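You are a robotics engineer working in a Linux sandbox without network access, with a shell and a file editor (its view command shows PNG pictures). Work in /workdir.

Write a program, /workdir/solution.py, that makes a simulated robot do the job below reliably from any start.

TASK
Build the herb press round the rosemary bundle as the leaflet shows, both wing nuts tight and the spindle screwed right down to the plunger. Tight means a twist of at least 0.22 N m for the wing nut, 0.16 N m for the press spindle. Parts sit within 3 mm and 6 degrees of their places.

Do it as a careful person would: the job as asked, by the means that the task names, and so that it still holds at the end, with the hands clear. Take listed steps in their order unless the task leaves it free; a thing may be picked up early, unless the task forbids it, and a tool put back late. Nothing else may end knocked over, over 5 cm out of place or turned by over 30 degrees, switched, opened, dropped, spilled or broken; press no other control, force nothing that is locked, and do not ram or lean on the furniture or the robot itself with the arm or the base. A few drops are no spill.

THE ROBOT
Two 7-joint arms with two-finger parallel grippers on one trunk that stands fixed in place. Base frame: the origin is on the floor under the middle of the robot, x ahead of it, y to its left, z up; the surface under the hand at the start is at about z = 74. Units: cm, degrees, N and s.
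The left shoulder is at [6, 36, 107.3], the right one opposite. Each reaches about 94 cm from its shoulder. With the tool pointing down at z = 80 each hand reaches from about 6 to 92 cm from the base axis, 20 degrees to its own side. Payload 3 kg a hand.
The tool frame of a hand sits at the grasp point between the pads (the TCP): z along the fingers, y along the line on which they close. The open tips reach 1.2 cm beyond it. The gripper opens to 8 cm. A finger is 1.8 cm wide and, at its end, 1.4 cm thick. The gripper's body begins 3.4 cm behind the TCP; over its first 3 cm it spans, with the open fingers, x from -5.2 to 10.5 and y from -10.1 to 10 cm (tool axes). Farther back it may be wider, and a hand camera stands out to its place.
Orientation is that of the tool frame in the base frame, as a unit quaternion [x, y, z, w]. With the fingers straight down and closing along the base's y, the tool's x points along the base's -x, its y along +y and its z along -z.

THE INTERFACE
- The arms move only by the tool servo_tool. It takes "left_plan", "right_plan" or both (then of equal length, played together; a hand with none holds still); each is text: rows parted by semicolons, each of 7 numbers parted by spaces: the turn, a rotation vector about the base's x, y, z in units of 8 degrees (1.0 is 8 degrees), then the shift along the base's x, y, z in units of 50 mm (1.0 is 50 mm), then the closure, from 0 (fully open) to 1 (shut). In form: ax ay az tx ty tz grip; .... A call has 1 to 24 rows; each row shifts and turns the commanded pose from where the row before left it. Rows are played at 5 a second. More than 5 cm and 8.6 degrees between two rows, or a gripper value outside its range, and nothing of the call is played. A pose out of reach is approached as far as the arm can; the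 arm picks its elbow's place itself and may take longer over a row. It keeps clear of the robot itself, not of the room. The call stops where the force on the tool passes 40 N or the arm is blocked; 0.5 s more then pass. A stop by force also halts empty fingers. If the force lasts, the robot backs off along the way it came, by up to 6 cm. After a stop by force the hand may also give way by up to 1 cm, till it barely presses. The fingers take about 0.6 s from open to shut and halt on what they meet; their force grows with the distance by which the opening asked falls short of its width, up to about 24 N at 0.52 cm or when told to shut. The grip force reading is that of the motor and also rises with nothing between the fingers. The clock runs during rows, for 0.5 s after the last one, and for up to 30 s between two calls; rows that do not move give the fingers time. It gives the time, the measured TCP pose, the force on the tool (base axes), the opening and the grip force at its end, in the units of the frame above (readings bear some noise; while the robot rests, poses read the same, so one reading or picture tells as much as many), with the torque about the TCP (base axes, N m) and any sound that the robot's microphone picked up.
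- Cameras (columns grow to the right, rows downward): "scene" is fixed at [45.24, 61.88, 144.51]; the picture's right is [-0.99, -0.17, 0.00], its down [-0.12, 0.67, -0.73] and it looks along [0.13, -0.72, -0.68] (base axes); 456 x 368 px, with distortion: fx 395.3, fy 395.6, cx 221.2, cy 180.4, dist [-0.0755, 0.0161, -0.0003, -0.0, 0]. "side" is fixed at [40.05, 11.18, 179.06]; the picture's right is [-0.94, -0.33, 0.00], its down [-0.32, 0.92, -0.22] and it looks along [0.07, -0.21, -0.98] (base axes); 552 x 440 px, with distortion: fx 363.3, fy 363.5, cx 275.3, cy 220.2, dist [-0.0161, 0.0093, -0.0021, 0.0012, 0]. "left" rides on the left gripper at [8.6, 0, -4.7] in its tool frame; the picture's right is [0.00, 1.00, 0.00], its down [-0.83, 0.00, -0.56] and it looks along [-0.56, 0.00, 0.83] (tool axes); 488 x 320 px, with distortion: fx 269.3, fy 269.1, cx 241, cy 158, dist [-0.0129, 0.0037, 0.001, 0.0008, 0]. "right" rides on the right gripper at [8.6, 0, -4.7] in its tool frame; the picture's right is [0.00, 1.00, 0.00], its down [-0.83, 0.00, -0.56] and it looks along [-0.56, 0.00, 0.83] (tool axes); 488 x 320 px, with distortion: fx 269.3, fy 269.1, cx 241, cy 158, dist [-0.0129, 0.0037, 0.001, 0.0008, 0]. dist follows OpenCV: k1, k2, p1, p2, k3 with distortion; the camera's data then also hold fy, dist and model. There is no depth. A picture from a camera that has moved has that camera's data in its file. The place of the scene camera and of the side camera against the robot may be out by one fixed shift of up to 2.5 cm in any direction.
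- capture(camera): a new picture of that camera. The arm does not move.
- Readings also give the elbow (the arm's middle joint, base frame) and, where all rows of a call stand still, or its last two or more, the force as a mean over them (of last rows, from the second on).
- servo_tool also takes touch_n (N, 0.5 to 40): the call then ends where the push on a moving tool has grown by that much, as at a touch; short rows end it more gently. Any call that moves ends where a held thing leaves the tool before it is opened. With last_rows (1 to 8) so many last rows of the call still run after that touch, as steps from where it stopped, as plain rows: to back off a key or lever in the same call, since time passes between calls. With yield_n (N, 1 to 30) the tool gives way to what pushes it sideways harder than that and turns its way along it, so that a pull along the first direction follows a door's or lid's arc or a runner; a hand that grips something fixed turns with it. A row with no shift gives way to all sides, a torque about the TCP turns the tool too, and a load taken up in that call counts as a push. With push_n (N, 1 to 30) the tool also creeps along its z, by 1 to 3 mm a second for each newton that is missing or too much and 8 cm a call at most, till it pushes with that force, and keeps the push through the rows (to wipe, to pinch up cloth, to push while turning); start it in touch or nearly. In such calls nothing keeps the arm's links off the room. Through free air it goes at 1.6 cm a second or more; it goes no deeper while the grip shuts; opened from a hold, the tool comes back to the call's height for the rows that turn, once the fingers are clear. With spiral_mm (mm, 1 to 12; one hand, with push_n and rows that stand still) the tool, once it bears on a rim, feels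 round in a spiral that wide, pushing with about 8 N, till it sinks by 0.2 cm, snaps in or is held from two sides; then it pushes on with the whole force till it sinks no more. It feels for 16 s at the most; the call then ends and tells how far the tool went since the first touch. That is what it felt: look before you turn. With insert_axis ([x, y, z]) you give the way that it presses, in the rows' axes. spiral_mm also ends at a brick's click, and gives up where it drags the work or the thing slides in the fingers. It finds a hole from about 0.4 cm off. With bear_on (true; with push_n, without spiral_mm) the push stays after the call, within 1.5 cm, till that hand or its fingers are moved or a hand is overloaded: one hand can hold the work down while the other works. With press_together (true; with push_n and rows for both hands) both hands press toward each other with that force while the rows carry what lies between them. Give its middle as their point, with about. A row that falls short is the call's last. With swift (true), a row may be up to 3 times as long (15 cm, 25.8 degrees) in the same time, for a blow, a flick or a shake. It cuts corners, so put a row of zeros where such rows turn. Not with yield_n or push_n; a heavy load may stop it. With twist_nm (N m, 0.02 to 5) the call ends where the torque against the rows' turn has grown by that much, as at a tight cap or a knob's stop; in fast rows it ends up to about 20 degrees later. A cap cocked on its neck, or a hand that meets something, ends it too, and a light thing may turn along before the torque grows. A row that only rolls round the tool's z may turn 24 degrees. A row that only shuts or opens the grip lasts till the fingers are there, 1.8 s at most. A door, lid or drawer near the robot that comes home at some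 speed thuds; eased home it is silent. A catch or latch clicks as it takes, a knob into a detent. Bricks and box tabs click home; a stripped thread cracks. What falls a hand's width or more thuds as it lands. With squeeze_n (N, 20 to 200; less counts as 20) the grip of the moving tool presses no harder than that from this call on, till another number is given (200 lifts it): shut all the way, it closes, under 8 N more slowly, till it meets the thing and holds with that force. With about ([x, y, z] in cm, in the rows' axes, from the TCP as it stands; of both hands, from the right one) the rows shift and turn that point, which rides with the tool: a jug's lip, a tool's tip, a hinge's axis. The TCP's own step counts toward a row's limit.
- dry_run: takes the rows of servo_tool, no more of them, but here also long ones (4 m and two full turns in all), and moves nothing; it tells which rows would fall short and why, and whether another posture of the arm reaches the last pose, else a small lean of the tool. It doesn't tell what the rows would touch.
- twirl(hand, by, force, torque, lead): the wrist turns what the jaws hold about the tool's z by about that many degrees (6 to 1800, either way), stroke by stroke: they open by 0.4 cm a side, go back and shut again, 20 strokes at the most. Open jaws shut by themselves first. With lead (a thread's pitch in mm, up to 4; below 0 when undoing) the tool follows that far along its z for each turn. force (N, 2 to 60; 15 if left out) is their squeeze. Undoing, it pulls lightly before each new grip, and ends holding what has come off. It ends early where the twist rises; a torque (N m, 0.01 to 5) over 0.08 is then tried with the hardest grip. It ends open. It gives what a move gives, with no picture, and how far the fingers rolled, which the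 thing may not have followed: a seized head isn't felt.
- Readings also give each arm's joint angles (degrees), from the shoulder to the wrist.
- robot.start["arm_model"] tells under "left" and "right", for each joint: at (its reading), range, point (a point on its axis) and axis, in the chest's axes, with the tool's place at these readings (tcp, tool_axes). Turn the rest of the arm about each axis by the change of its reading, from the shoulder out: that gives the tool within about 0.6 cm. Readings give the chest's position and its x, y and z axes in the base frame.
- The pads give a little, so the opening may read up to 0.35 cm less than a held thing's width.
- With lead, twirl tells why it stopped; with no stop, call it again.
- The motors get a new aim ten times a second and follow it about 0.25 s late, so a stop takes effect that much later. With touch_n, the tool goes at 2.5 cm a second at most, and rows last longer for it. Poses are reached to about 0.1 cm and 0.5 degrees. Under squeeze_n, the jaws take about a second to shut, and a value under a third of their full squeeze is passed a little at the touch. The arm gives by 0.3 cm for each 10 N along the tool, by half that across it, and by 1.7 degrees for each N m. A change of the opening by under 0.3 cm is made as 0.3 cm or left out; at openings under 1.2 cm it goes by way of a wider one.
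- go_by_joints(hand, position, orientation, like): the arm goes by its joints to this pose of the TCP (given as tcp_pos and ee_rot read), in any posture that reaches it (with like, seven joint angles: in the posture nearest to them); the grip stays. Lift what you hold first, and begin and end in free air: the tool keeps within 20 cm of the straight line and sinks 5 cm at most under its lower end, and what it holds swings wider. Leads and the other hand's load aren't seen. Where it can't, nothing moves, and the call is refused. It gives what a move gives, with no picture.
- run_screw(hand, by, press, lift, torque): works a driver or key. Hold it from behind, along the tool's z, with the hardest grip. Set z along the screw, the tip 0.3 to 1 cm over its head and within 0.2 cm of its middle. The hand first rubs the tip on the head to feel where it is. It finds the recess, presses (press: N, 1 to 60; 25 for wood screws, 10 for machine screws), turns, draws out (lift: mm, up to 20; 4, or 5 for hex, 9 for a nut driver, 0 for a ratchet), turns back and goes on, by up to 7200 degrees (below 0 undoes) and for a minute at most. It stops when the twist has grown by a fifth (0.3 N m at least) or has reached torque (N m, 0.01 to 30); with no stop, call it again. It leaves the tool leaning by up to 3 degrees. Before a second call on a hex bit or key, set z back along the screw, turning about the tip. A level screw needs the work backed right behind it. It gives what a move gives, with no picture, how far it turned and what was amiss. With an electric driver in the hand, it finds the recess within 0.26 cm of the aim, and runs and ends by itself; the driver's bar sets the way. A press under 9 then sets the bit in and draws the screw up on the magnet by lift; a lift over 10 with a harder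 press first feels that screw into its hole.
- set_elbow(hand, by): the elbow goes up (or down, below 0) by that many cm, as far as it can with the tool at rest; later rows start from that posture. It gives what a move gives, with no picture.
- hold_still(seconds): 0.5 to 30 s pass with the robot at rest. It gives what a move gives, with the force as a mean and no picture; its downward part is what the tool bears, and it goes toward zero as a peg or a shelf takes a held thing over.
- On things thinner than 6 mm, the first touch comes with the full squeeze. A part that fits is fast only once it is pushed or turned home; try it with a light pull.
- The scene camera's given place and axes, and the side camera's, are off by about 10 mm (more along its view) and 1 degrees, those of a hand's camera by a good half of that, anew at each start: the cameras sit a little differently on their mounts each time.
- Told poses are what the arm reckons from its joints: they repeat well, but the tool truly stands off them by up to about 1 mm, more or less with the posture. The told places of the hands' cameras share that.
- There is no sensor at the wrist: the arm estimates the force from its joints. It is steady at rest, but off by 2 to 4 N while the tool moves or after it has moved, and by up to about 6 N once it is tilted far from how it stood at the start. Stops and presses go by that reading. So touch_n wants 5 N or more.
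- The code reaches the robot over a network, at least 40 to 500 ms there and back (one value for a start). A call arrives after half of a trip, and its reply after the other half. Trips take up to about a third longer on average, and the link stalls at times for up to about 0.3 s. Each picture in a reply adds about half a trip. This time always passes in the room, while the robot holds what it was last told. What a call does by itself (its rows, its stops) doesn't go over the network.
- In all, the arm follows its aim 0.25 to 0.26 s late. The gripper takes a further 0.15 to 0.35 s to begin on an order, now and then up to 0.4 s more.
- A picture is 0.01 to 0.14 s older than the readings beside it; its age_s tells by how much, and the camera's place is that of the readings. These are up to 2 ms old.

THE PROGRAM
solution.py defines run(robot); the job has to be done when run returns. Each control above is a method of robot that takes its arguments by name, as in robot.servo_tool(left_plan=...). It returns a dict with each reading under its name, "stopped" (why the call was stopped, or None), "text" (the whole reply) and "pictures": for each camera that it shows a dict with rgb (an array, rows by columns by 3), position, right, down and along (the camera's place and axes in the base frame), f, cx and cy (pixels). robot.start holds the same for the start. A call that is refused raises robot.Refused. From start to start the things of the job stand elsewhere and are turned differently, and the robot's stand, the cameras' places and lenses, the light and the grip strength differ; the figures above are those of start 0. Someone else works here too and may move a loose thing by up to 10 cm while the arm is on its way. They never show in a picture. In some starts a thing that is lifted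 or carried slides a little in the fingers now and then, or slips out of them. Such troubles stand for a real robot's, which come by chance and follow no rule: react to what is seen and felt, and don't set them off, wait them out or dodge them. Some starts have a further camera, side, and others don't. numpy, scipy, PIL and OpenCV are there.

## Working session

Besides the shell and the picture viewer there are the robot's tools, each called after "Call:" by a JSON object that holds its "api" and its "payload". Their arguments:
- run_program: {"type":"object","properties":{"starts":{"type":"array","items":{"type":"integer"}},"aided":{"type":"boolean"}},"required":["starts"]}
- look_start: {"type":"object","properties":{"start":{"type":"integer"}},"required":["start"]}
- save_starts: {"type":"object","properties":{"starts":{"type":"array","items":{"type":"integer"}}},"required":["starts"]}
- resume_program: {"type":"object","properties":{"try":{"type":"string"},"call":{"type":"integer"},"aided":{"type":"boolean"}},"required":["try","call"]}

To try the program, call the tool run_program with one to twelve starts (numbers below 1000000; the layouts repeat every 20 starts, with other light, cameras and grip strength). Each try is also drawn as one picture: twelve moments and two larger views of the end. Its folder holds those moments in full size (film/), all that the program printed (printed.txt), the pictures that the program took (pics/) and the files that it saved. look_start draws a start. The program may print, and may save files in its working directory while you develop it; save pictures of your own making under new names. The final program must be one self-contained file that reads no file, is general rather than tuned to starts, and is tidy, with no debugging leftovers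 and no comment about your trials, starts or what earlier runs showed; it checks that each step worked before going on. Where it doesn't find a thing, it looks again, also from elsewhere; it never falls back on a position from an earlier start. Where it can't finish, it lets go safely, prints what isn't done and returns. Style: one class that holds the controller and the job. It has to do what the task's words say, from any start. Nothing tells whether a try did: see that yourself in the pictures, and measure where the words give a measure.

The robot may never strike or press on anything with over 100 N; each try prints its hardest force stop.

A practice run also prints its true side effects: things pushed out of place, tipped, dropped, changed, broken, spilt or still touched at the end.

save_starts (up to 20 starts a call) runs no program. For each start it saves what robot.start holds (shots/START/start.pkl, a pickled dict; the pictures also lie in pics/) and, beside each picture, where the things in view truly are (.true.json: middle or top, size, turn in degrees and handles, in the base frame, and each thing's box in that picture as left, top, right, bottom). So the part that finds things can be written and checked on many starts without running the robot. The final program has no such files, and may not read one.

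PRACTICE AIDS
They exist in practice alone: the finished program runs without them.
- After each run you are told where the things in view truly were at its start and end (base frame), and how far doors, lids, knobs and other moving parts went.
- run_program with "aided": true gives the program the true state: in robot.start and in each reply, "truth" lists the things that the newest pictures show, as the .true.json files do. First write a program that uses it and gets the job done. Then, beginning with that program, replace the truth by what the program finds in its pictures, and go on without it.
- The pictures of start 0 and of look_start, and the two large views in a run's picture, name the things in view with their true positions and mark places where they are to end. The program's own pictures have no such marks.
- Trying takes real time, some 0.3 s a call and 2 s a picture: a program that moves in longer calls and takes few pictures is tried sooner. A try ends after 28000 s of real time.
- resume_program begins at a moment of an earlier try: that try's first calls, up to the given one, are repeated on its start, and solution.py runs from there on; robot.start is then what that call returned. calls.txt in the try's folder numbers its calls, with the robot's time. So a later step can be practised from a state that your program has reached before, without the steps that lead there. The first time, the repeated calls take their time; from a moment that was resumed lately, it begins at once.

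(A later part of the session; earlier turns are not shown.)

```bash
cd /workdir && sed -n 1,420p src/40_press.py
```

```text
class HerbPress:
    """Finds the parts with the hand cameras and builds the press with both arms."""

    def __init__(self, robot):
        self.robot, self.now = robot, robot.start
        self.aim = {hand: self.measured(hand) for hand in HANDS}
        self.closure = {hand: 0.0 for hand in HANDS}
        self.bias, self.mounts, self.white = {}, {}, {}
        self.parts, self.load, self.working = [], None, None
        self.setbacks, self.snags, self.misses, self.undone = Counter(), [], [], list(ORDER)

    # Moving

    def call(self, control, **arguments):
        reply = getattr(self.robot, control)(**arguments)
        self.now = {**self.now, **reply}
        return reply

    def measured(self, hand):
        return pose(self.now[f"{hand}_tcp_pos"], Rotation.from_quat(self.now[f"{hand}_ee_rot"]).as_matrix())

    def width(self, hand):
        return self.now[f"{hand}_gripper_width"]

    def snagged(self):
        """Tells whether the arm has met something in the last call."""
        return "leant on" in self.now["text"] or "was blocked" in self.now["text"]

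    def play(self, paths, **options):
        """Leads each hand along its poses; tells whether all got to their ends."""
        paths = {hand: [self.aim[hand], *path] for hand, path in paths.items()}
        arrived = True
        for first in range(0, max(map(len, paths.values())) - 1, 24):
            plans = {f"{hand}_plan": plan_text(path[first:first + 25], self.closure[hand]) for hand, path in paths.items()}
            if self.call("servo_tool", **plans, **options)["stopped"] or self.snagged():
                arrived = False
                break
        if self.snagged():
            self.snags += [path[-1] for path in paths.values()]
        if self.parts and (self.snagged() or "passed its limit" in self.now["text"]):
            self.part("base").score = 0
        for hand, path in paths.items():
            seen = self.measured(hand)
            arrived = arrived and apart(seen, path[-1]) < 0.5
            arrived = arrived and np.linalg.norm(turn_between(seen, path[-1])) < 3
            self.aim[hand] = path[-1] if arrived else seen
        return arrived

    def move(self, hand, goal, step=4.5, **options):
        return self.play({hand: leg(hand, self.aim[hand], goal, step)}, **options)

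    def back_off(self, hand, by=7.0, **options):
        start = self.aim[hand]
        near, far = (shifted(start, out * way_out(start)) for out in (min(by, 3), by))
        return self.play({hand: leg(hand, start, near, 1.0) + leg(hand, near, far, 2.5)}, **options)

    def set_jaws(self, hand, *openings, **options):
        """Leads the fingers through the openings, one after the other."""
        closures = 1 - np.array(openings) / 8
        self.closure[hand] = closures[-1]
        self.call("servo_tool", **{f"{hand}_plan": plan_text([self.aim[hand]] * (len(closures) + 1), closures)}, **options)

    def room(self, hand, tool, scene):
        """How far the hand at a pose, with its forearm and its load, stays from everything."""
        fingers = finger_boxes(8 * (1 - self.closure[hand]))
        shapes = [(np.vstack([HAND_BOXES, fingers]), tool), (ARM_BOXES, wrist_pose(hand, tool))]
        if self.load and self.load.hand == hand:
            shapes.append((self.load.part.boxes, tool @ self.load.held))
        return min(gaps(boxes, at, scene).min() for boxes, at in shapes)

    def lift_elbow(self, hand):
        """Brings an elbow that has swung aside back up, so that the forearm comes from above."""
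        aside = np.cross(unit(outward(hand, self.aim[hand])), self.now[f"{hand}_elbow"] - SHOULDER[hand])[2]
        if abs(aside) > 10 and leaning(self.aim[hand]) < 30:
            with suppress(self.robot.Refused):
                self.call("set_elbow", hand=hand, by=15)

    def travel(self, hand, goal):
        """Goes up, across and down to a pose, no higher than it takes to clear everything.

        A flat pose is reached by way of an upright one, so that the wrist bends the way that keeps it high.
        """
        self.lift_elbow(hand)
        start, scene = self.aim[hand], self.scene()
        bends = leaning(goal) > 45 and angle_between(start[:3, 2], goal[:3, 2]) > 12
        lowest = max(start[2, 3], goal[2, 3], 88 * bends)
        for height in np.arange(lowest, max(lowest, 108) + 1, 2.0):
            stops = [shifted(tool, Z * (height - tool[2, 3])) for tool in (start, goal)]
            if bends:
                stops.insert(1, hand_down(stops[0][:3, 3], np.mean([wrist_roll(hand, stop)[1] for stop in stops])))
            if all(self.room(hand, tool, scene) > 2.4 for tool in route(hand, stops, 2.5, 12)):
                break
        path = leg(hand, start, stops[0], 3) + route(hand, stops)
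        if bends:
            if not self.play({hand: path}) or self.now[f"{hand}_joint angles"][5] < 10:
                self.snags.append(goal)
                return False
            path = []
        path += leg(hand, stops[-1], goal, 2.5)
        return self.play({hand: path}) or (not self.now["stopped"] and not self.snagged() and self.move(hand, goal))

    def take_turn(self, hand):
        """Lets one hand work while the other waits at its side of the table."""
        for other in HANDS:
            if other != hand and self.working in (other, None):
                self.travel(other, PARKED[other])
        self.working = hand

    def in_reach(self, hand, *tools):
        """Asks the robot whether the hand can go through the poses."""
        self.take_turn(hand)
        path = [self.aim[hand]]
        for tool in tools:
            path += leg(hand, path[-1], tool, 25, 50)
        reply = self.robot.dry_run(**{f"{hand}_plan": plan_text(path[:25], self.closure[hand])})
        return "fall short" not in reply["text"]

    # Seeing

    def part(self, kind):
        return next(part for part in self.parts if part.kind == kind)

    def others(self, *parts):
        return [other for other in self.parts if all(other is not part for part in parts)]

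    def loose(self):
        return [part for part in self.others(self.load and self.load.part) if part.kind in ORDER and not part.mate]

    def floors(self):
        return [part for part in self.parts if part.kind in FLOORS]

    def scene(self, *left_out):
        """Points on all that a hand may not touch."""
        parts = self.others(*left_out, self.load and self.load.part)
        clouds = [apply(part.pose, part.cloud) for part in parts]
        return Record(points=np.vstack(clouds), owners=np.repeat(np.arange(len(clouds)), [len(cloud) for cloud in clouds]),
                      floors=[part for part in parts if part.kind in FLOORS], snags=self.snags)

    def snap(self, hand):
        return make_view(self.call("capture", camera=hand)["pictures"][hand], hand, self.width(hand))

    def correct(self, view):
        view.tool = shifted(view.tool, -self.bias[view.hand])
        view.eye = view.tool @ self.mounts[view.hand]
        describe(view, self.white[view.hand])
        return view

    def look(self, hand):
        """A picture from where the hand stands. The right board is followed in it, and a part that has gone is missed."""
        view = self.correct(self.snap(hand))
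        self.aim[hand] = view.tool
        if self.load and self.load.hand == hand:
            self.load.part.pose = view.tool @ self.load.held
        board = self.part("right board")
        trial = changed(board)
        if fit_pose(trial, [view], (0.08, 0.08, 1e-3, 1e-3, 1e-3, 0.3), self.others(board)) > 0.35:
            board.pose = trial.pose
        for part in self.loose():
            others, points = self.others(part), apply(part.pose, part.cloud[thinned(len(part.cloud), 60)])
            near = np.linalg.norm(centre(part) - view.eye[:3, 3]) < 45
            if part.score > FAIR and near and in_sight(view, points, others).mean() > 0.6:
                part.score *= rate(changed(part), [view], (0.3, 0.3, 0.2, 3, 3, 5), others, reaches=(3, 2, 1)) > MISSING
        return view

    def survey(self, take):
        """Pictures of the whole work area from many sides, by both hands at once."""
        self.closure, self.working = dict.fromkeys(HANDS, 0.0), None
        for hand in HANDS:
            self.move(hand, shifted(self.aim[hand], Z * max(100 - self.aim[hand][2, 3], 0)))
        stops = [{hand: hand_down([50, 30 * SIDE[hand], 106]) for hand in HANDS}]
        for numbers in zip(*SURVEY_ORDER.values()):
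            stops.append({})
            for hand, (eye, target, right) in zip(HANDS, (SURVEY[k] for k in numbers)):
                mirror = np.array([1, SIDE[hand], 1])
                stops[-1][hand] = camera_pose(eye * mirror, [*target, TABLE] * mirror, right)
        views = []
        for stop in stops:
            count = max(len(leg(hand, self.aim[hand], stop[hand])) for hand in HANDS)
            self.play({hand: leg(hand, self.aim[hand], stop[hand], count=count) for hand in HANDS})
            views += [take(hand) for hand in HANDS]
        return views

    def first_look(self):
        """Calibrates the hand cameras and finds all parts."""
        offsets = {hand: [] for hand in HANDS}

        def take(hand):
            view = self.snap(hand)
            offsets[hand].append(view.tool[:3, 3] - self.measured(hand)[:3, 3])
            return view

        views, clouds = self.survey(take), []
        for hand in HANDS:
            own = [view for view in views if view.hand == hand]
            self.bias[hand] = np.mean(offsets[hand], axis=0)
            self.mounts[hand], cloud = calibrate(own)
            self.white[hand] = table_white(own)
            clouds.append(cloud - self.bias[hand])
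        views = [self.correct(view) for view in views]
        areas = {"base": ((46, -24), (88, 24)), "left board": ((44, 4), (86, 50)), "right board": ((44, -54), (86, -8))}
        for kind, area in areas.items():
            self.parts.append(search(kind, views, area, self.parts, tries=3 if kind == "base" else 2)[0])
        self.part("right board").pose = right_way_round(self.part("right board"), views)
        fit_mounts(self.parts, views, self.mounts)
        self.parts.append(find_leaflet(np.vstack(clouds), centre(self.part("base"))[0] + 14))
        for board, kinds in BOARD_LOADS.items():
            middle = centre(self.part(board))[:2]
            for kind in kinds:
                self.parts.append(search(kind, views, (middle - 18, middle + 18), self.parts)[0])
        fit_mounts([part for part in self.parts if part.views and part.score > 0.6], views, self.mounts)
        for part in self.others(self.part("leaflet")):
            self.set_upright(part)
            part.score = min(part.score, SURE - 0.01) if part.kind == "nut" else part.score

    def set_upright(self, part, height=None):
        """Takes a part that stands nearly upright to stand quite so, at a height if that is known, and fits it anew."""
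        height = TABLE if part.kind in FLOORS else height
        if angle_between(part.pose[:3, 2], Z) < 4.5:
            foot = centre(part) - Z * part.middle[2]
            foot[2] = foot[2] if height is None else height
            part.pose = shifted(frame(foot, Z, part.pose[:3, 0]), -part.pose[:3, :2] @ part.middle[:2])
            slack = (0.3, 0.3, 0.3 if height is None else 1e-3, 1e-3, 1e-3, 3)
            fit_pose(part, part.views, slack, self.others(part), reaches=(1.5, 1, 1))

    def look_round(self, point, distance):
        """Pictures of a point from three sides."""
        hand = min(HANDS, key=lambda h: np.linalg.norm(point - SHOULDER[h]) - 12 * (h == self.working))
        self.take_turn(hand)
        self.closure[hand] = 0.0
        azimuth, scene, views = bearing(point - SHOULDER[hand]), self.scene(), []
        for side in (-60, 0, 60):
            options = []
            for further, rise, aside in grid((0, 0, 0), (2, 2, 2), 1).astype(int):
                slope, way = np.radians((52, 40, 64)[rise]), heading(azimuth + side + (0, -20, 20)[aside])
                tool = camera_pose(point + (distance + 6 * further) * (Z * np.sin(slope) - way * np.cos(slope)), point)
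                options.append((pose_cost(hand, tool, 8, scene) + further + 0.2 * (rise + aside), tool))
            cost, tool = min(options, key=lambda option: option[0])
            if np.isfinite(cost) and self.travel(hand, tool):
                views.append(self.look(hand))
        return views

    def look_closer(self, part, others):
        """A copy of the part at the pose that suits close pictures of its place best."""
        middle = centre(part)
        views = self.look_round(middle, 14 + 2.2 * part.radius)
        self.follow_press(views)
        points, floor = self.scene(part).points, ground(middle[None], self.floors())[0]
        top = points[np.linalg.norm(points[:, :2] - middle[:2], axis=1) < 2.5, 2].max(initial=floor)
        span, step = (2.4, 0.6) if part.radius > 2.6 else (1.5, 0.5)
        spots = grid([*(middle[:2] - span), TABLE], [*(middle[:2] + span), min(top, middle[2] + 2) + 0.5], step)
        choices = [(turn, np.vstack([middle, spots - Z * ((part.cloud - part.middle) @ turn[2]).min()]))
                   for turn in [part.pose[:3, :3], *STANCES[part.kind].all]]
        best = best_fit(part, choices, views, others, count=4 if part.radius > 2.6 else 12)
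        if part.kind in ("sleeve", "crossbar"):
            slides = np.outer(np.arange(-7, 7.1, 0.25), best.pose[:3, np.ptp(part.cloud, axis=0).argmax()])
            along = best_fit(part, [(best.pose[:3, :3], centre(best) + slides)], views, others)
            best = max(best, along, key=lambda trial: trial.score)
        return changed(best, views=views, score=best.score * (1 if len(views) > 1 else 0.6))

    def find(self, part):
        """Looks for a part from close by, then in the surroundings, then on the whole table; tells whether it is found."""
        others, middle = self.others(part), np.array([*centre(part)[:2], TABLE + 2])
        best = self.look_closer(part, others)
        for wide in (False, True, True):
            if best.score > FAIR:
                break
            views = self.survey(self.look) if wide else self.look_round(middle, 36)
            area = WORK_AREA if wide else (middle[:2] - 14, middle[:2] + 14)
            for guess in search(part.kind, views, area, others)[:4]:
                if best.score <= FAIR and guess.score > 0.3:
                    best = max(best, self.look_closer(guess, others), key=lambda trial: trial.score)
        if best.score > LIKELY:
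            part.pose, part.views, part.score = best.pose, best.views, 1.0
            self.set_upright(part)
        return best.score > LIKELY

    def clear_doubts(self):
        """Finds the press and the loose parts anew where their places are in doubt."""
        base = self.part("base")
        if base.score < FAIR:
            self.follow_press(self.look_round(base.pose[:3, 3] + 4 * Z, 30))
        for part in [base, *self.loose()]:
            if part.score < FAIR and not self.find(part):
                part.score = FAIR

    def confirm(self, part, view, least=LIKELY):
        """Fits a part to a new view and its earlier ones; tells whether the new view shows it.

        One view can't tell height from distance, so a part that was put in its place keeps its height and its tilt.
        """
        free = bool(part.views) and not part.mate
        slack = (0.3, 0.3, 0.2, 3, 3, 5) if free else (0.15, 0.15, 1e-3, 1e-3, 1e-3, 5)
        trial, others = changed(part, views=[view] + part.views[:3]), self.others(part)
        fit_pose(trial, trial.views, slack, others)
        if rate(changed(trial), [view], np.multiply(slack, 0.2), others, reaches=(1.5, 1)) < least:
            return False
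        part.pose = trial.pose
        if free:
            part.views = trial.views
            self.set_upright(part)
        return True

    def follow_press(self, views):
        """Follows the base, and with it all that is mounted, in views from near by; if it has gone, it is looked for there."""
        base = self.part("base")
        members = [base] + [part for part in self.parts if part.mate]
        press, others = joined(members), self.others(*members)
        if base.score >= FAIR:
            views = [view for view in views if np.linalg.norm(view.eye[:3, 3] - centre(press)) < 32]
        if sum(len(visible_edges(view, press, others)[0]) for view in views) < 80:
            return
        share = max(fit_pose(press, views, (0.1, 0.1, 1e-3, 1e-3, 1e-3, 0.6), others) for _ in range(2))
        if base.score < FAIR or share < 0.3:
            spots = centre(press) + grid((-10, -10, 0), (10, 10, 0), 0.5)
            choices = [(turn @ press.pose[:3, :3], spots) for turn in spun(3, 3, rolls=range(-24, 25, 3))]
            press = best_fit(press, choices, views, others, (1, 1, 1e-3, 1e-3, 1e-3, 5))
            base.score = float(press.score > (LIKELY if len(views) > 1 else FAIR))
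        if base.score >= FAIR:
            change = press.pose @ inverse(base.pose)
            for part in members:
                if np.linalg.norm(apply(change, centre(part)) - centre(part)) > 0.15:
                    part.views = list(views)
                part.pose = change @ part.pose

    def measure_load(self, view):
        """Finds how the part sits in the fingers, where it may have slid or swung; tells whether it is seen there."""
        part, anyhow = self.load.part, self.load.part.kind in ("nut", "crossbar") and self.load.grip.low
        best = slid(part, view, [0] if anyhow else np.arange(-1, 2.6, 0.25))
        free = changed(best)
        free.score = fit_pose(free, [view], LOOSE[anyhow], (), view.tool) / FULL_SHARE
        trials = [free] if max(best.score, free.score) > SURE else [free, swung(part, view, anyhow)]
        for trial in trials:
            if best.score < 1 and trial.score > best.score + 0.15 + 0.12 * np.linalg.norm(centre(trial) - centre(best)):
                best = trial
        moved = np.linalg.norm(apply(best.pose, part.cloud) - apply(part.pose, part.cloud), axis=1).max()
        if best.score > LIKELY and moved > 0.22:
            part.pose, self.load.held = best.pose, inverse(view.tool) @ best.pose
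        return best.score > LIKELY

    # Planning

    def pickups(self, part):
        """The ways to take a part, the best first."""
        scene, ways = self.scene(), []
        for flip, grip in product(flips(part), GRIPS[part.kind]):
            for yaw in grip.yaws:
                tool = grip_pose(changed(part, pose=part.pose @ flip), grip, yaw, scene.floors)
                cost = grip.cost + grip.low * leaning(tool) / 25 + self.setbacks[id(part), id(grip)]
                cost += sum((miss[:3, 1] @ tool[:3, 1]) ** 4 for miss in self.misses if apart(miss, tool) < 1.5)
                for hand in HANDS:
                    across = max(-SIDE[hand] * centre(part)[1] - 8, 0) / 4 + 0.3 * (hand != self.working)
                    ways.append(Record(hand=hand, grip=grip, flip=flip, yaw=yaw, tool=tool,
                                       cost=cost + across + pose_cost(hand, tool, grip.opening, scene)))
        return sorted((way for way in ways if np.isfinite(way.cost)), key=lambda way: way.cost)

    def placements(self, hand, held, opening, target, scene):
        """The ways to bring a part, so held, to a place, the best first."""
        options, turning = [], target.thread is NUT_THREAD
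        for yaw in target.yaws if hand in target.hands else ():
            tool = goal_pose(target, yaw, target.drop) @ inverse(held)
            roll, unwound = wrist_roll(hand, tool)
            if not turning or (roll > 40 and tool[2, 2] < -0.96):
                cost = pose_cost(hand, tool, target.opening or opening, scene)
                cost += abs(unwound - wrist_roll(hand, self.aim[hand])[1]) / 400
                if np.isfinite(cost) and stretch(hand, shifted(tool, Z * (target.entry + 1.5))) < REACH:
                    options.append(Record(cost=cost, yaw=yaw, tool=tool))
        return sorted(options, key=lambda way: way.cost)

    def plan(self, part, pickups, target):
        """The best pickup from which the part can go on to the place, or None."""
        scene, onward = self.scene(part), {}
        pickups = [way for way in pickups if not (target and way.grip.rough)]
        for way in pickups:
            key = (way.hand, id(way.grip))
            if key not in onward:
                held = inverse(way.tool) @ part.pose @ way.flip
                onward[key] = self.placements(way.hand, held, way.grip.opening, target, scene) if target else [Record(cost=0)]
        ways = [(way, onward[way.hand, id(way.grip)]) for way in pickups if onward[way.hand, id(way.grip)]]
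        for way, ends in sorted(ways, key=lambda pair: pair[0].cost + pair[1][0].cost)[:10]:
            if self.in_reach(way.hand, shifted(way.tool, 7 * way_out(way.tool)), way.tool):
                if not target or any(self.in_reach(way.hand, shifted(end.tool, 5 * Z), end.tool) for end in ends[:3]):
                    return way
        return None

    def stopovers(self, part, target):
        """Places where a part can be put to be taken anew: upright, or lying the right way for being raised.

        A nut is too small for a flat hand to stand it on a board, but it rights itself there from a slight tilt.
        """
        top, axis, like = GRIPS[part.kind][0], part.pose[:3, 2], part.pose
        if part.kind == "spindle":
            yield place(self.part("right board"), (8, 3, 3.0), entry=1.3)
        elif part.kind == "nut" and axis[2] < 0.7:
            like = frame((0, 0, 0), axis * [1, 1, 0], part.pose[:3, 0])
            yield from self.ledges(part)
            for tilt in (22, 29):
                spots = self.clear_spots(part, pose(turn=-Y * tilt) @ inverse(grip_frame(part)) @ part.pose)
                yield from (changed(spot, hands=["right"]) for spot in spots[:4])
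        elif part.kind != "sleeve":
            hands = [hand for hand in HANDS if self.placements(hand, inverse(top.tool), top.opening, target, self.scene(part))]
            upright = frame((0, 0, 0), Z, part.pose[:3, 0 if abs(part.pose[2, 0]) < 0.7 else 1])
            yield from self.handy(part, self.clear_spots(part, upright), top, hands or HANDS)
        yield from self.lying_spots(part, like)

    def ledges(self, nut):
        """The best of the places on the spindle's stand on which a flat hand can stand a nut."""
        held, scene, found = inverse(RAISING_GRIPS["nut"].tool), self.scene(nut), []
        spots = [place(self.part("right board"), at, entry=0.3, drop=0.3, opening=5.0, snug=False)
                 for at in product((7.3, 8.7), (2.3, 3.7), [4.3])]
        for spot in self.handy(nut, spots, GRIPS["nut"][0], ["right"]):
            found += [(way.cost, spot) for way in self.placements("right", held, 5.0, spot, scene)[:1]]
        found.sort(key=lambda pair: pair[0])
        return [spot for cost, spot in found if cost < found[0][0] + 1]

    def lying_spots(self, part, like):
        """A few clear spots from which a part that lies like a pose can well be taken to be raised."""
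        if part.kind not in RAISING_GRIPS or like[2, 2] > 0.7:
            return []
```

```bash
cd /workdir && sed -n 420,840p src/40_press.py
```

```text
            return []
        hands = HANDS if part.kind in BOARD_LOADS["left board"] else ["right"]
        return self.handy(part, self.clear_spots(part, like), RAISING_GRIPS[part.kind], hands)

    def tipping_spots(self, part):
        """Clear spots for a fallen plunger in the fingers, the more upright the sooner: let go there, it tips onto its foot."""
        if part.kind != "plunger" or part.pose[2, 2] > 0.7:
            return []
        likes = [pose(turn=self.load.taken[:3, 1] * angle) @ part.pose for angle in range(-100, 101, 10)]
        likes = sorted((like for like in likes if like[2, 2] > part.pose[2, 2] + 0.3), key=lambda like: -like[2, 2])
        return [spot for like in likes for spot in self.clear_spots(part, like)[:2]]

    def handy(self, part, spots, grip, hands):
        """The first few of the spots, each with the yaws at which one of the hands can best take the part again by a grip."""
        scene, found = self.scene(part), []
        for spot in spots:
            tools = [grip_pose(changed(part, pose=goal_pose(spot, yaw)), grip, 0, scene.floors) for yaw in range(0, 360, 15)]
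            costs = [min(pose_cost(hand, tool, grip.opening, scene) + (abs(wrist_roll(hand, tool)[0]) > 100) for hand in hands)
                     for tool in tools]
            costs = {yaw: min(costs[(yaw + turn) // 15 % 24] for turn in grip.yaws) for yaw in spot.yaws}
            least = max(min(costs.values()), 0.5)
            found.append((least, changed(spot, yaws=[yaw for yaw in costs if costs[yaw] < least + 0.5])))
            if sum(cost < 1 for cost, _ in found) == 4:
                break
        return [spot for _, spot in sorted(found, key=lambda pair: pair[0])[:4] if spot.yaws]

    def clear_spots(self, part, like):
        """Places on the boards with room round the part, turned like a pose and then about the upright, the best first."""
        points, turn, yaws, spots = self.scene(part).points, like[:3, :3], range(0, 360, 15), []
        tall = cKDTree(points[points[:, 2] > TABLE + BOARD + 0.2, :2])
        outline = part.cloud[thinned(len(part.cloud), 60)]
        for board in (self.part("left board"), self.part("right board")):
            stance = pose(turn=board.pose[:3, :3].T) @ pose([*(-turn @ part.middle)[:2], -(part.cloud @ turn[2]).min()], turn)
            spreads = np.array([apply(pose(turn=Z * yaw) @ stance, outline) for yaw in yaws])
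            for at in grid((-10, -12, BOARD), (10, 12, BOARD), 2.5):
                room = tall.query(apply(board.pose, spreads + at)[..., :2], distance_upper_bound=5)[0].min(axis=1).clip(max=5)
                room *= (np.abs(spreads + at)[..., :2] < board.solids[0].outline.max(axis=0) - 0.3).all(axis=(1, 2))
                free = [yaw for yaw, gap in zip(yaws, room) if gap > 1.5]
                if free:
                    far = np.linalg.norm(apply(board.pose, at) - centre(part)) / 5
                    spots.append((far - room.max(), place(board, at, 0.3, 0.3, yaws=free, snug=False, stance=stance)))
        return [spot for _, spot in sorted(spots, key=lambda pair: pair[0])]

    # Handling

    def grasp(self, part, way):
        """Looks at a part once more, goes down round it and closes the fingers; tells whether they hold it."""
        hand, grip, expected, part.pose = way.hand, way.grip, centre(part), part.pose @ way.flip
        self.take_turn(hand)
        self.closure[hand] = 1 - grip.opening / 8
        if not self.travel(hand, shifted(way.tool, 7 * way_out(way.tool))):
            return False
        if not self.confirm(part, self.look(hand)):
            part.score = 0
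            return False
        if np.linalg.norm(centre(part) - expected) > 0.5:
            return False
        tool = grip_pose(part, grip, way.yaw, self.floors())
        if grip.low:
            tool = shifted(tool, -Z * TIP_ROUNDING * np.sin(np.radians(leaning(tool))))
        above, near = (shifted(tool, out * way_out(tool)) for out in (4.5, 0.6))
        self.move(hand, above)
        self.play({hand: leg(hand, above, near, 0.5) + leg(hand, near, tool, 0.2 if grip.low else 0.5)}, touch_n=9)
        if apart(self.aim[hand], tool) < 0.35:
            if grip.low:
                self.set_jaws(hand, *np.arange(grip.opening, max(grip.widths[0], 1.2), -0.4))
            self.set_jaws(hand, 0, squeeze_n=20 if part.kind == "bundle" else 200)
            if grip.widths[0] < self.width(hand) < grip.widths[1]:
                self.load = Record(part=part, hand=hand, grip=grip, held=inverse(tool) @ part.pose, taken=tool)
                return True
            self.set_jaws(hand, grip.opening)
        else:
            self.misses.append(tool)
        self.back_off(hand)
        self.setbacks[id(part), id(grip)] += 1
        part.score = 0
        return False

    def holding(self):
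        """Tells whether the load is still in the fingers; if it isn't, its place is in doubt."""
        load = self.load
        if load and (self.width(load.hand) < load.grip.widths[0] or self.now[f"{load.hand}_finger_force"] < 6):
            load.part.pose, load.part.score, self.load = self.aim[load.hand] @ load.held, 0, None
        return self.load is not None

    def release(self):
        """Opens the fingers where they are and draws back; the part's place is then in doubt."""
        load, self.load = self.load, None
        self.set_jaws(load.hand, load.grip.opening)
        load.part.pose, load.part.score = self.aim[load.hand] @ load.held, 0
        self.back_off(load.hand)

    def pick(self, part, way):
        """Takes a part and lifts it, unless it turns out to be fast; tells whether it is held."""
        if not self.grasp(part, way):
            return False
        self.back_off(way.hand, 6, touch_n=15)
        if self.holding() and self.now["stopped"]:
            self.move(way.hand, self.load.taken, 0.5, touch_n=20)
            self.release()
            self.setbacks[id(part), id(way.grip)] += 1
        if self.holding():
            self.measure_load(self.look(way.hand))
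        return self.holding()

    def lower(self, hand, bottom, entry):
        """Goes straight down to just below a height or to a touch, slowly where one is expected."""
        start, heights = self.aim[hand], [self.aim[hand][2, 3]]
        while heights[-1] > bottom - 0.15:
            wary = min(abs(heights[-1] - entry), abs(heights[-1] - bottom)) < 0.8
            heights.append(max(heights[-1] - (0.15 if wary else 0.45), bottom - 0.15))
        self.play({hand: [shifted(start, Z * (z - start[2, 3])) for z in heights[1:]]}, touch_n=6)
        self.aim[hand] = shifted(start, Z * (self.measured(hand)[2, 3] - start[2, 3]))

    def insert(self, hand, tool, target, taps):
        """Lowers the load into its place, tapping round for the opening where it meets a rim; tells whether it went in."""
        bottom, entry = tool[2, 3], tool[2, 3] - target.drop + target.entry
        enough = np.inf if self.load.grip.rough else max(bottom + (0.25 if target.snug else 0.6), entry - 0.6)
        for aside in taps:
            self.move(hand, shifted(tool, aside + Z * (entry + 0.6 - bottom)), 0.4, touch_n=8)
            for _ in range(2):
                if self.holding() and not self.snagged() and self.aim[hand][2, 3] > bottom + 0.25:
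                    self.lower(hand, bottom - (0.4 if target.thread else 0), entry)
            if not self.holding() or self.snagged() or not enough < self.aim[hand][2, 3] < entry + 0.4:
                break
        if target.thread is SPINDLE_THREAD:
            return self.is_fast(hand) or self.feel_in(hand)
        return self.holding() and (self.aim[hand][2, 3] <= enough or self.is_fast(hand))

    def is_fast(self, hand):
        """Tells by a light pull whether the load is fast where it is."""
        start = self.aim[hand]
        if self.holding():
            self.move(hand, shifted(start, 0.9 * Z), 0.2, touch_n=10)
        return self.holding() and apart(self.aim[hand], start) < 0.4

    def feel_in(self, hand):
        """Presses the load down and circles with it for its hole; tells whether it sits in there."""
        if self.holding():
            still = plan_text([self.aim[hand]] * 4, self.closure[hand])
            self.call("servo_tool", **{f"{hand}_plan": still}, push_n=8, spiral_mm=4, insert_axis=[0, 0, -1])
            self.aim[hand] = self.measured(hand)
        return self.holding() and ("two sides" in self.now["text"] or self.is_fast(hand))

    def put(self, target):
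        """Brings the load to a place and lowers it there; tells whether it arrived. The fingers stay shut."""
        hand, part, hover = self.load.hand, self.load.part, Z * (target.entry - target.drop + 2.5)
        missed = []
        for attempt in range(4):
            ways = self.placements(hand, self.load.held, self.load.grip.opening, target, self.scene())
            ways.sort(key=lambda way: way.cost + 0.6 * sum(abs(wrap(way.yaw - yaw)) < 40 for yaw in missed))
            way = next((way for way in ways[:6] if self.in_reach(hand, shifted(way.tool, hover), way.tool)), None)
            if not way:
                return False
            arrived = self.travel(hand, shifted(way.tool, hover))
            view = self.look(hand)
            if not self.holding() or not (self.measure_load(view) or self.load.grip.rough):
                return False
            self.follow_press([view])
            if attempt and target.mate.mate:
                self.confirm(target.mate, view)
            tool = goal_pose(target, way.yaw, target.drop) @ inverse(self.load.held)
            if arrived and apart(tool, way.tool) < 1.8 and np.linalg.norm(turn_between(tool, way.tool)) < 8:
                self.move(hand, shifted(tool, hover), 0.6)
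                tapping = attempt and target.snug and target.thread is not SPINDLE_THREAD
                if self.insert(hand, tool, target, TAPS if tapping else TAPS[:1]):
                    part.pose, part.views = goal_pose(target, way.yaw), []
                    return True
                if not self.holding():
                    return False
                missed.append(way.yaw)
                self.move(hand, shifted(self.aim[hand], Z * max(tool[2, 3] + hover[2] - self.aim[hand][2, 3], 1)), 1.0)
        return False

    def let_go(self, target):
        """Opens the fingers, draws back and looks whether the part has stayed."""
        hand, part = self.load.hand, self.load.part
        self.set_jaws(hand, target.opening or self.load.grip.opening)
        self.load = None
        self.back_off(hand)
        self.closure[hand] = 0.0
        self.set_jaws(hand, 8)
        view = self.look(hand)
        self.follow_press([view])
        seen = self.confirm(part, view, LIKELY if target.snug else SURE)
        part.score = float(seen and (not target.snug or self.is_at(part, target)))

    def set_down(self, target=None):
        """Puts the load down: at a stopover on the way to a place, else on a clear spot as it hangs, else by touch alone."""
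        hand, part = self.load.hand, self.load.part
        part.pose = shifted(self.load.taken, (self.aim[hand] - self.load.taken)[:3, 3]) @ self.load.held
        spots = self.tipping_spots(part) + self.lying_spots(part, part.pose) + self.clear_spots(part, part.pose)[:3]
        for spot in [*(self.stopovers(part, target) if target and not self.load.grip.rough else []), *spots]:
            if self.holding() and self.put(spot):
                self.let_go(spot)
        if self.holding():
            spot = goal_pose(spots[0])[:3, 3] if spots else centre(self.part(f"{hand} board"))
            self.travel(hand, hand_down(spot + Z * (2 * part.radius + 2), swing_twist(self.aim[hand])[1]))
            self.lower(hand, spot[2] + 1.4, spot[2] + 2.5)
            self.release()

    def make_room(self, part):
        """For a part that no hand can get at: has it looked at again, and from the second time on moves a neighbour away."""
        part.score = 0
        self.setbacks[id(part)] += 1
        if self.setbacks[id(part)] > 5:
            raise RuntimeError(f"no hand can get at the {part.kind}")
        neighbours = [(np.linalg.norm(centre(other) - centre(part)) - other.radius, other)
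                      for other in self.loose() if other is not part]
        for gap, other in sorted(neighbours, key=lambda pair: pair[0])[:2]:
            way = self.setbacks[id(part)] > 1 and gap < 15 and self.plan(other, self.pickups(other), None)
            if way and self.pick(other, way):
                self.set_down()
                return

    def is_at(self, part, target):
        """Tells whether a part sits in its place; one on a thread may still lean, or may have gone down some way."""
        goal = goal_pose(target)
        aside, above = np.linalg.norm((centre(part) - apply(goal, part.middle))[:2]), (part.pose - goal)[2, 3]
        lean = angle_between(part.pose[:3, 2], Z)
        if target.thread:
            return aside < 0.6 and lean < 15 and -0.4 - target.thread.depth < above < 0.5
        askew = min(abs(wrap(bearing(part.pose[:, 0]) - bearing(goal[:, 0]) - yaw)) for yaw in target.yaws)
        return aside < (0.5 if len(part.views) > 1 else 0.3) and lean < 5 and -0.4 < above < 0.3 and askew < 8

    def carry(self, part, target):
        """Takes a part to its place, or to a stopover where it can't go there at once."""
        pickups = self.pickups(part)
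        plans = ((goal, self.plan(part, pickups, goal)) for goal in chain([target], self.stopovers(part, target), [None]))
        goal, way = next((plan for plan in plans if plan[1]), (None, None))
        if not way:
            self.make_room(part)
        elif self.pick(part, way) and goal and self.put(goal):
            if goal.thread is not NUT_THREAD:
                self.let_go(goal)
        elif self.holding():
            self.set_down(target)

    def centre_bundle(self, bundle):
        """Where the bundle has landed off the press's middle, shifts the tube and so the bundle; tells whether that was tried."""
        base, tube = self.part("base"), self.part("tube")
        tube.views = bundle.views or self.look_round(centre(bundle), 22)
        for part in (base, self.part("pan"), self.part("disc"), tube, bundle):
            fit_pose(part, tube.views, (0.15, 0.15, 1e-3, 1e-3, 1e-3, 1), self.others(part))
        off = (bundle.pose - base.pose)[:3, 3] * [1, 1, 0]
        if np.linalg.norm(off) < 0.19 or self.setbacks["centring"] > 2:
            return False
        self.setbacks["centring"] += 1
        way = self.plan(tube, [way for way in self.pickups(tube) if abs(way.grip.lean) < 15], None)
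        if way and self.grasp(tube, way):
            self.move(way.hand, shifted(self.aim[way.hand], -off), 0.1, touch_n=8)
            self.release()
            bundle.pose = shifted(bundle.pose, -off / 2)
        tube.score, bundle.views = 1.0, []
        return True

    def install(self, part, target):
        """Works on a part until it sits in its place, and is seated and tight if it has a thread."""
        tight, depth = not target.thread, target.thread.depth if target.thread else 0
        for _ in range(14):
            if not self.load:
                self.clear_doubts()
            if part.score < SURE and not self.find(part):
                raise RuntimeError(f"the {part.kind} can't be found")
            goal = goal_pose(target, above=-depth)
            if not self.is_at(part, target):
                self.carry(part, target)
            elif not tight or (part.pose - goal)[2, 3] > 0.3:
                tight = self.screw_down(part, target)
            elif part.kind != "bundle" or not self.centre_bundle(part):
                part.mate = target.mate
                self.set_upright(part, goal[2, 3])
                off = (goal - part.pose)[:3, 3] * [1, 1, 0]
                part.pose = shifted(part.pose, unit(off) * min(np.linalg.norm(off), 0.12))
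                return
        raise RuntimeError(f"the {part.kind} won't go into its place")

    def stroke(self, thread, angle, step, **options):
        """Turns the load clockwise by an angle, or to where the wrist's range ends; tells whether nothing stopped it."""
        hand, part = self.load.hand, self.load.part
        start, axis = self.aim[hand], part.pose[:3, 3]
        angle = np.clip(wrist_roll(hand, start)[0] + ROLL - 5, 0, angle)
        angles = np.linspace(0, angle, int(angle / step) + 2)[1:]
        self.play({hand: [shifted(turned(start, -Z * a, axis), -Z * 1.3 * thread.pitch * a / 360) for a in angles]}, **options)
        angle = wrist_roll(hand, start)[0] - wrist_roll(hand, self.aim[hand])[0]
        part.pose = shifted(part.pose, -Z * thread.pitch * angle / 360)
        return not self.now["stopped"]

    def wrench(self, hand):
        """The force on a hand, and the torque about the upright."""
        return np.array([*self.now[f"{hand}_ft_force"], self.now[f"{hand}_moment"][2]])

    def screw_down(self, part, target):
        """Screws a part down, stroke by stroke; tells whether it has borne well over the twist asked."""
        thread, seated, tight = target.thread, goal_pose(target)[2, 3] - target.thread.depth, False
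        if not self.load:
            way = self.plan(part, [way for way in self.pickups(part) if way.grip.lean == 0], None)
            if not way or not self.grasp(part, way):
                return False
        hand, height = self.load.hand, self.load.grip.tool[2, 3]
        self.move(hand, hand_down(part.pose[:3, 3] + Z * height, swing_twist(self.aim[hand])[1]), 0.3)
        idle = self.wrench(hand)
        for count in range(int(3 * thread.depth / thread.pitch) + 8):
            fast = count > 0 and part.pose[2, 3] - seated > 0.7 * thread.pitch + 0.1 + 0.1 * thread.depth
            if not self.stroke(thread, 360, 20 if fast else 8, twist_nm=0.55 if fast else thread.torque + 0.2):
                for _ in range(9):
                    self.stroke(thread, 3.5, 8)
                    if (self.wrench(hand) - idle)[3] > thread.torque + 0.25:
                        break
            if not self.holding():
                break
            strained = self.wrench(hand)
            self.set_jaws(hand, thread.opening)
            strain = strained - self.wrench(hand)
            tight = strain[3] > thread.torque + 0.12
            if tight:
                break
            part.pose = shifted(part.pose, [*np.clip(0.012 * strain[:2], -0.15, 0.15), max(seated - part.pose[2, 3], 0)])
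            roll, yaw = wrist_roll(hand, self.aim[hand])
            back = 0 if roll > 45 - ROLL else (ROLL - roll) // thread.flats * thread.flats
            level = hand_down(part.pose[:3, 3] + Z * height, yaw)
            self.play({hand: [turned(level, Z * angle, level[:3, 3]) for angle in np.linspace(0, back, int(back / 23) + 2)]})
            idle = self.wrench(hand)
            self.set_jaws(hand, 0)
        self.set_jaws(hand, thread.opening)
        self.load, part.score = None, 0
        self.back_off(hand)
        return tight

    def wanted_shift(self):
        """The best free slide of the base: the left hand has to reach its middle, the right one both rods and the last parts.

        The ring and the rods stay behind the boards' front, and so well over the table.
        """
        base, scene = self.part("base"), self.scene(self.part("base"))
        spots = [("left", base.pose[:3, 3])] + [("right", apply(base.pose, X * x)) for x in (-ROD_SPREAD, ROD_SPREAD)]
        front = min(apply(board.pose, board.cloud)[:, 0].min() for board in self.others(base) if board.kind in FLOORS)
        plate, *works = (apply(base.pose, s.points)[:, 0].min() - front for s in base.solids)
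        bar = apply(base.pose, np.outer(np.linspace(-9, 9, 7), X))
        late = np.array([centre(part) for part in self.parts if part.kind in ("nut", "spindle", "crossbar")])

        def drawback(shift):
            excess = max(np.linalg.norm((spot + shift - SHOULDER[hand])[:2]) for hand, spot in spots) - 77
            crowding = 14 - np.linalg.norm(late[:, None] - bar - shift, axis=2).min()
            return 4 * max(excess, 0) + 1.5 * max(crowding, 0) + 0.5 * max(-3 - plate - shift[0], 0) + np.linalg.norm(shift)

        nearest = gaps(base.boxes[:1], base.pose, scene)[:-1]
        for shift in sorted(grid((-20, -10, 0), (0, 10, 0), 1), key=drawback):
            path = [shifted(base.pose, shift * share) for share in np.linspace(0, 1, 6)[1:]]
            if min(works) + shift[0] > -1.5 or shift[0] == 0:
                if all((gaps(base.boxes[:1], at, scene)[:-1] >= np.minimum(nearest - 0.01, 1.0)).all() for at in path):
                    return shift
        return np.zeros(3)

    def bring_base_near(self):
        """Slides the base, pinched by its ring, to where both hands can work on it."""
        base = self.part("base")
        for _ in range(4):
            self.clear_doubts()
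            shift, scene = self.wanted_shift(), self.scene(base)
            if np.linalg.norm(shift) < 1.5:
                return
            shift = shift + unit(shift)
            ways = [way for way in self.pickups(base) if all(
                np.isfinite(pose_cost(way.hand, shifted(way.tool, shift * share), 2, scene)) for share in (0.33, 0.66, 1))]
            way = self.plan(base, ways, None)
            if way and self.grasp(base, way):
                hand, start = way.hand, self.aim[way.hand]
                eased = shifted(start, Z * 0.1)
                self.play({hand: [eased, *leg(hand, eased, shifted(eased, shift), 0.8)]})
                base.pose, base.score, self.load = shifted(base.pose, (self.aim[hand] - start)[:3, 3] * [1, 1, 0]), 0, None
                self.set_jaws(hand, 2)
                self.back_off(hand)

    # The job

    def places(self):
        """Where the parts go, in the leaflet's order."""
        base, part, rods = self.part("base"), self.part, (-ROD_SPREAD, ROD_SPREAD)
        return [place(base, (0, 0, 1.6), entry=0.5),
                place(part("pan"), (0, 0, 0.4), entry=1.1, drop=0.3, opening=6.5),
                place(part("disc"), (0, 0, 1.2), entry=0.9, opening=6.6),
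                place(part("tube"), (0, 0, 0), entry=6, drop=3.7),
                place(part("tube"), (0, 0, 5), entry=1, drop=0.1),
                *[place(base, (x, 0, 1.6), entry=13.4, drop=1.8) for x in rods],
                place(base, (0, 0, 12.6), entry=2.4, yaws=BOTH_WAYS),
                *[place(base, (x, 0, 14.8), entry=0.2, thread=NUT_THREAD) for x in rods],
                place(part("crossbar"), (0, 0, 1.6), entry=0.2, thread=SPINDLE_THREAD)]

    def build(self):
        self.first_look()
        self.bring_base_near()
        for kind, target in zip(ORDER, self.places()):
            loose = [part for part in self.loose() if part.kind == kind]
            self.install(max(loose, key=lambda part: part.score + 0.2 * part.pose[2, 2]), target)
            self.undone.pop(0)

    def finish(self):
        """Puts any load down and takes both hands away."""
        if self.holding():
            self.set_down()
        for hand in HANDS:
            self.travel(hand, PARKED[hand])


def run(robot):
    press = HerbPress(robot)
    for stage in (press.build, press.finish):
        try:
            stage()
        except Exception as trouble:
            print(f"Stopped: {trouble}.")
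    if press.undone:
        print(f"Not fitted: {', '.join(press.undone)}.")
    else:
        print("The press is built, with both wing nuts and the spindle tight.")
```

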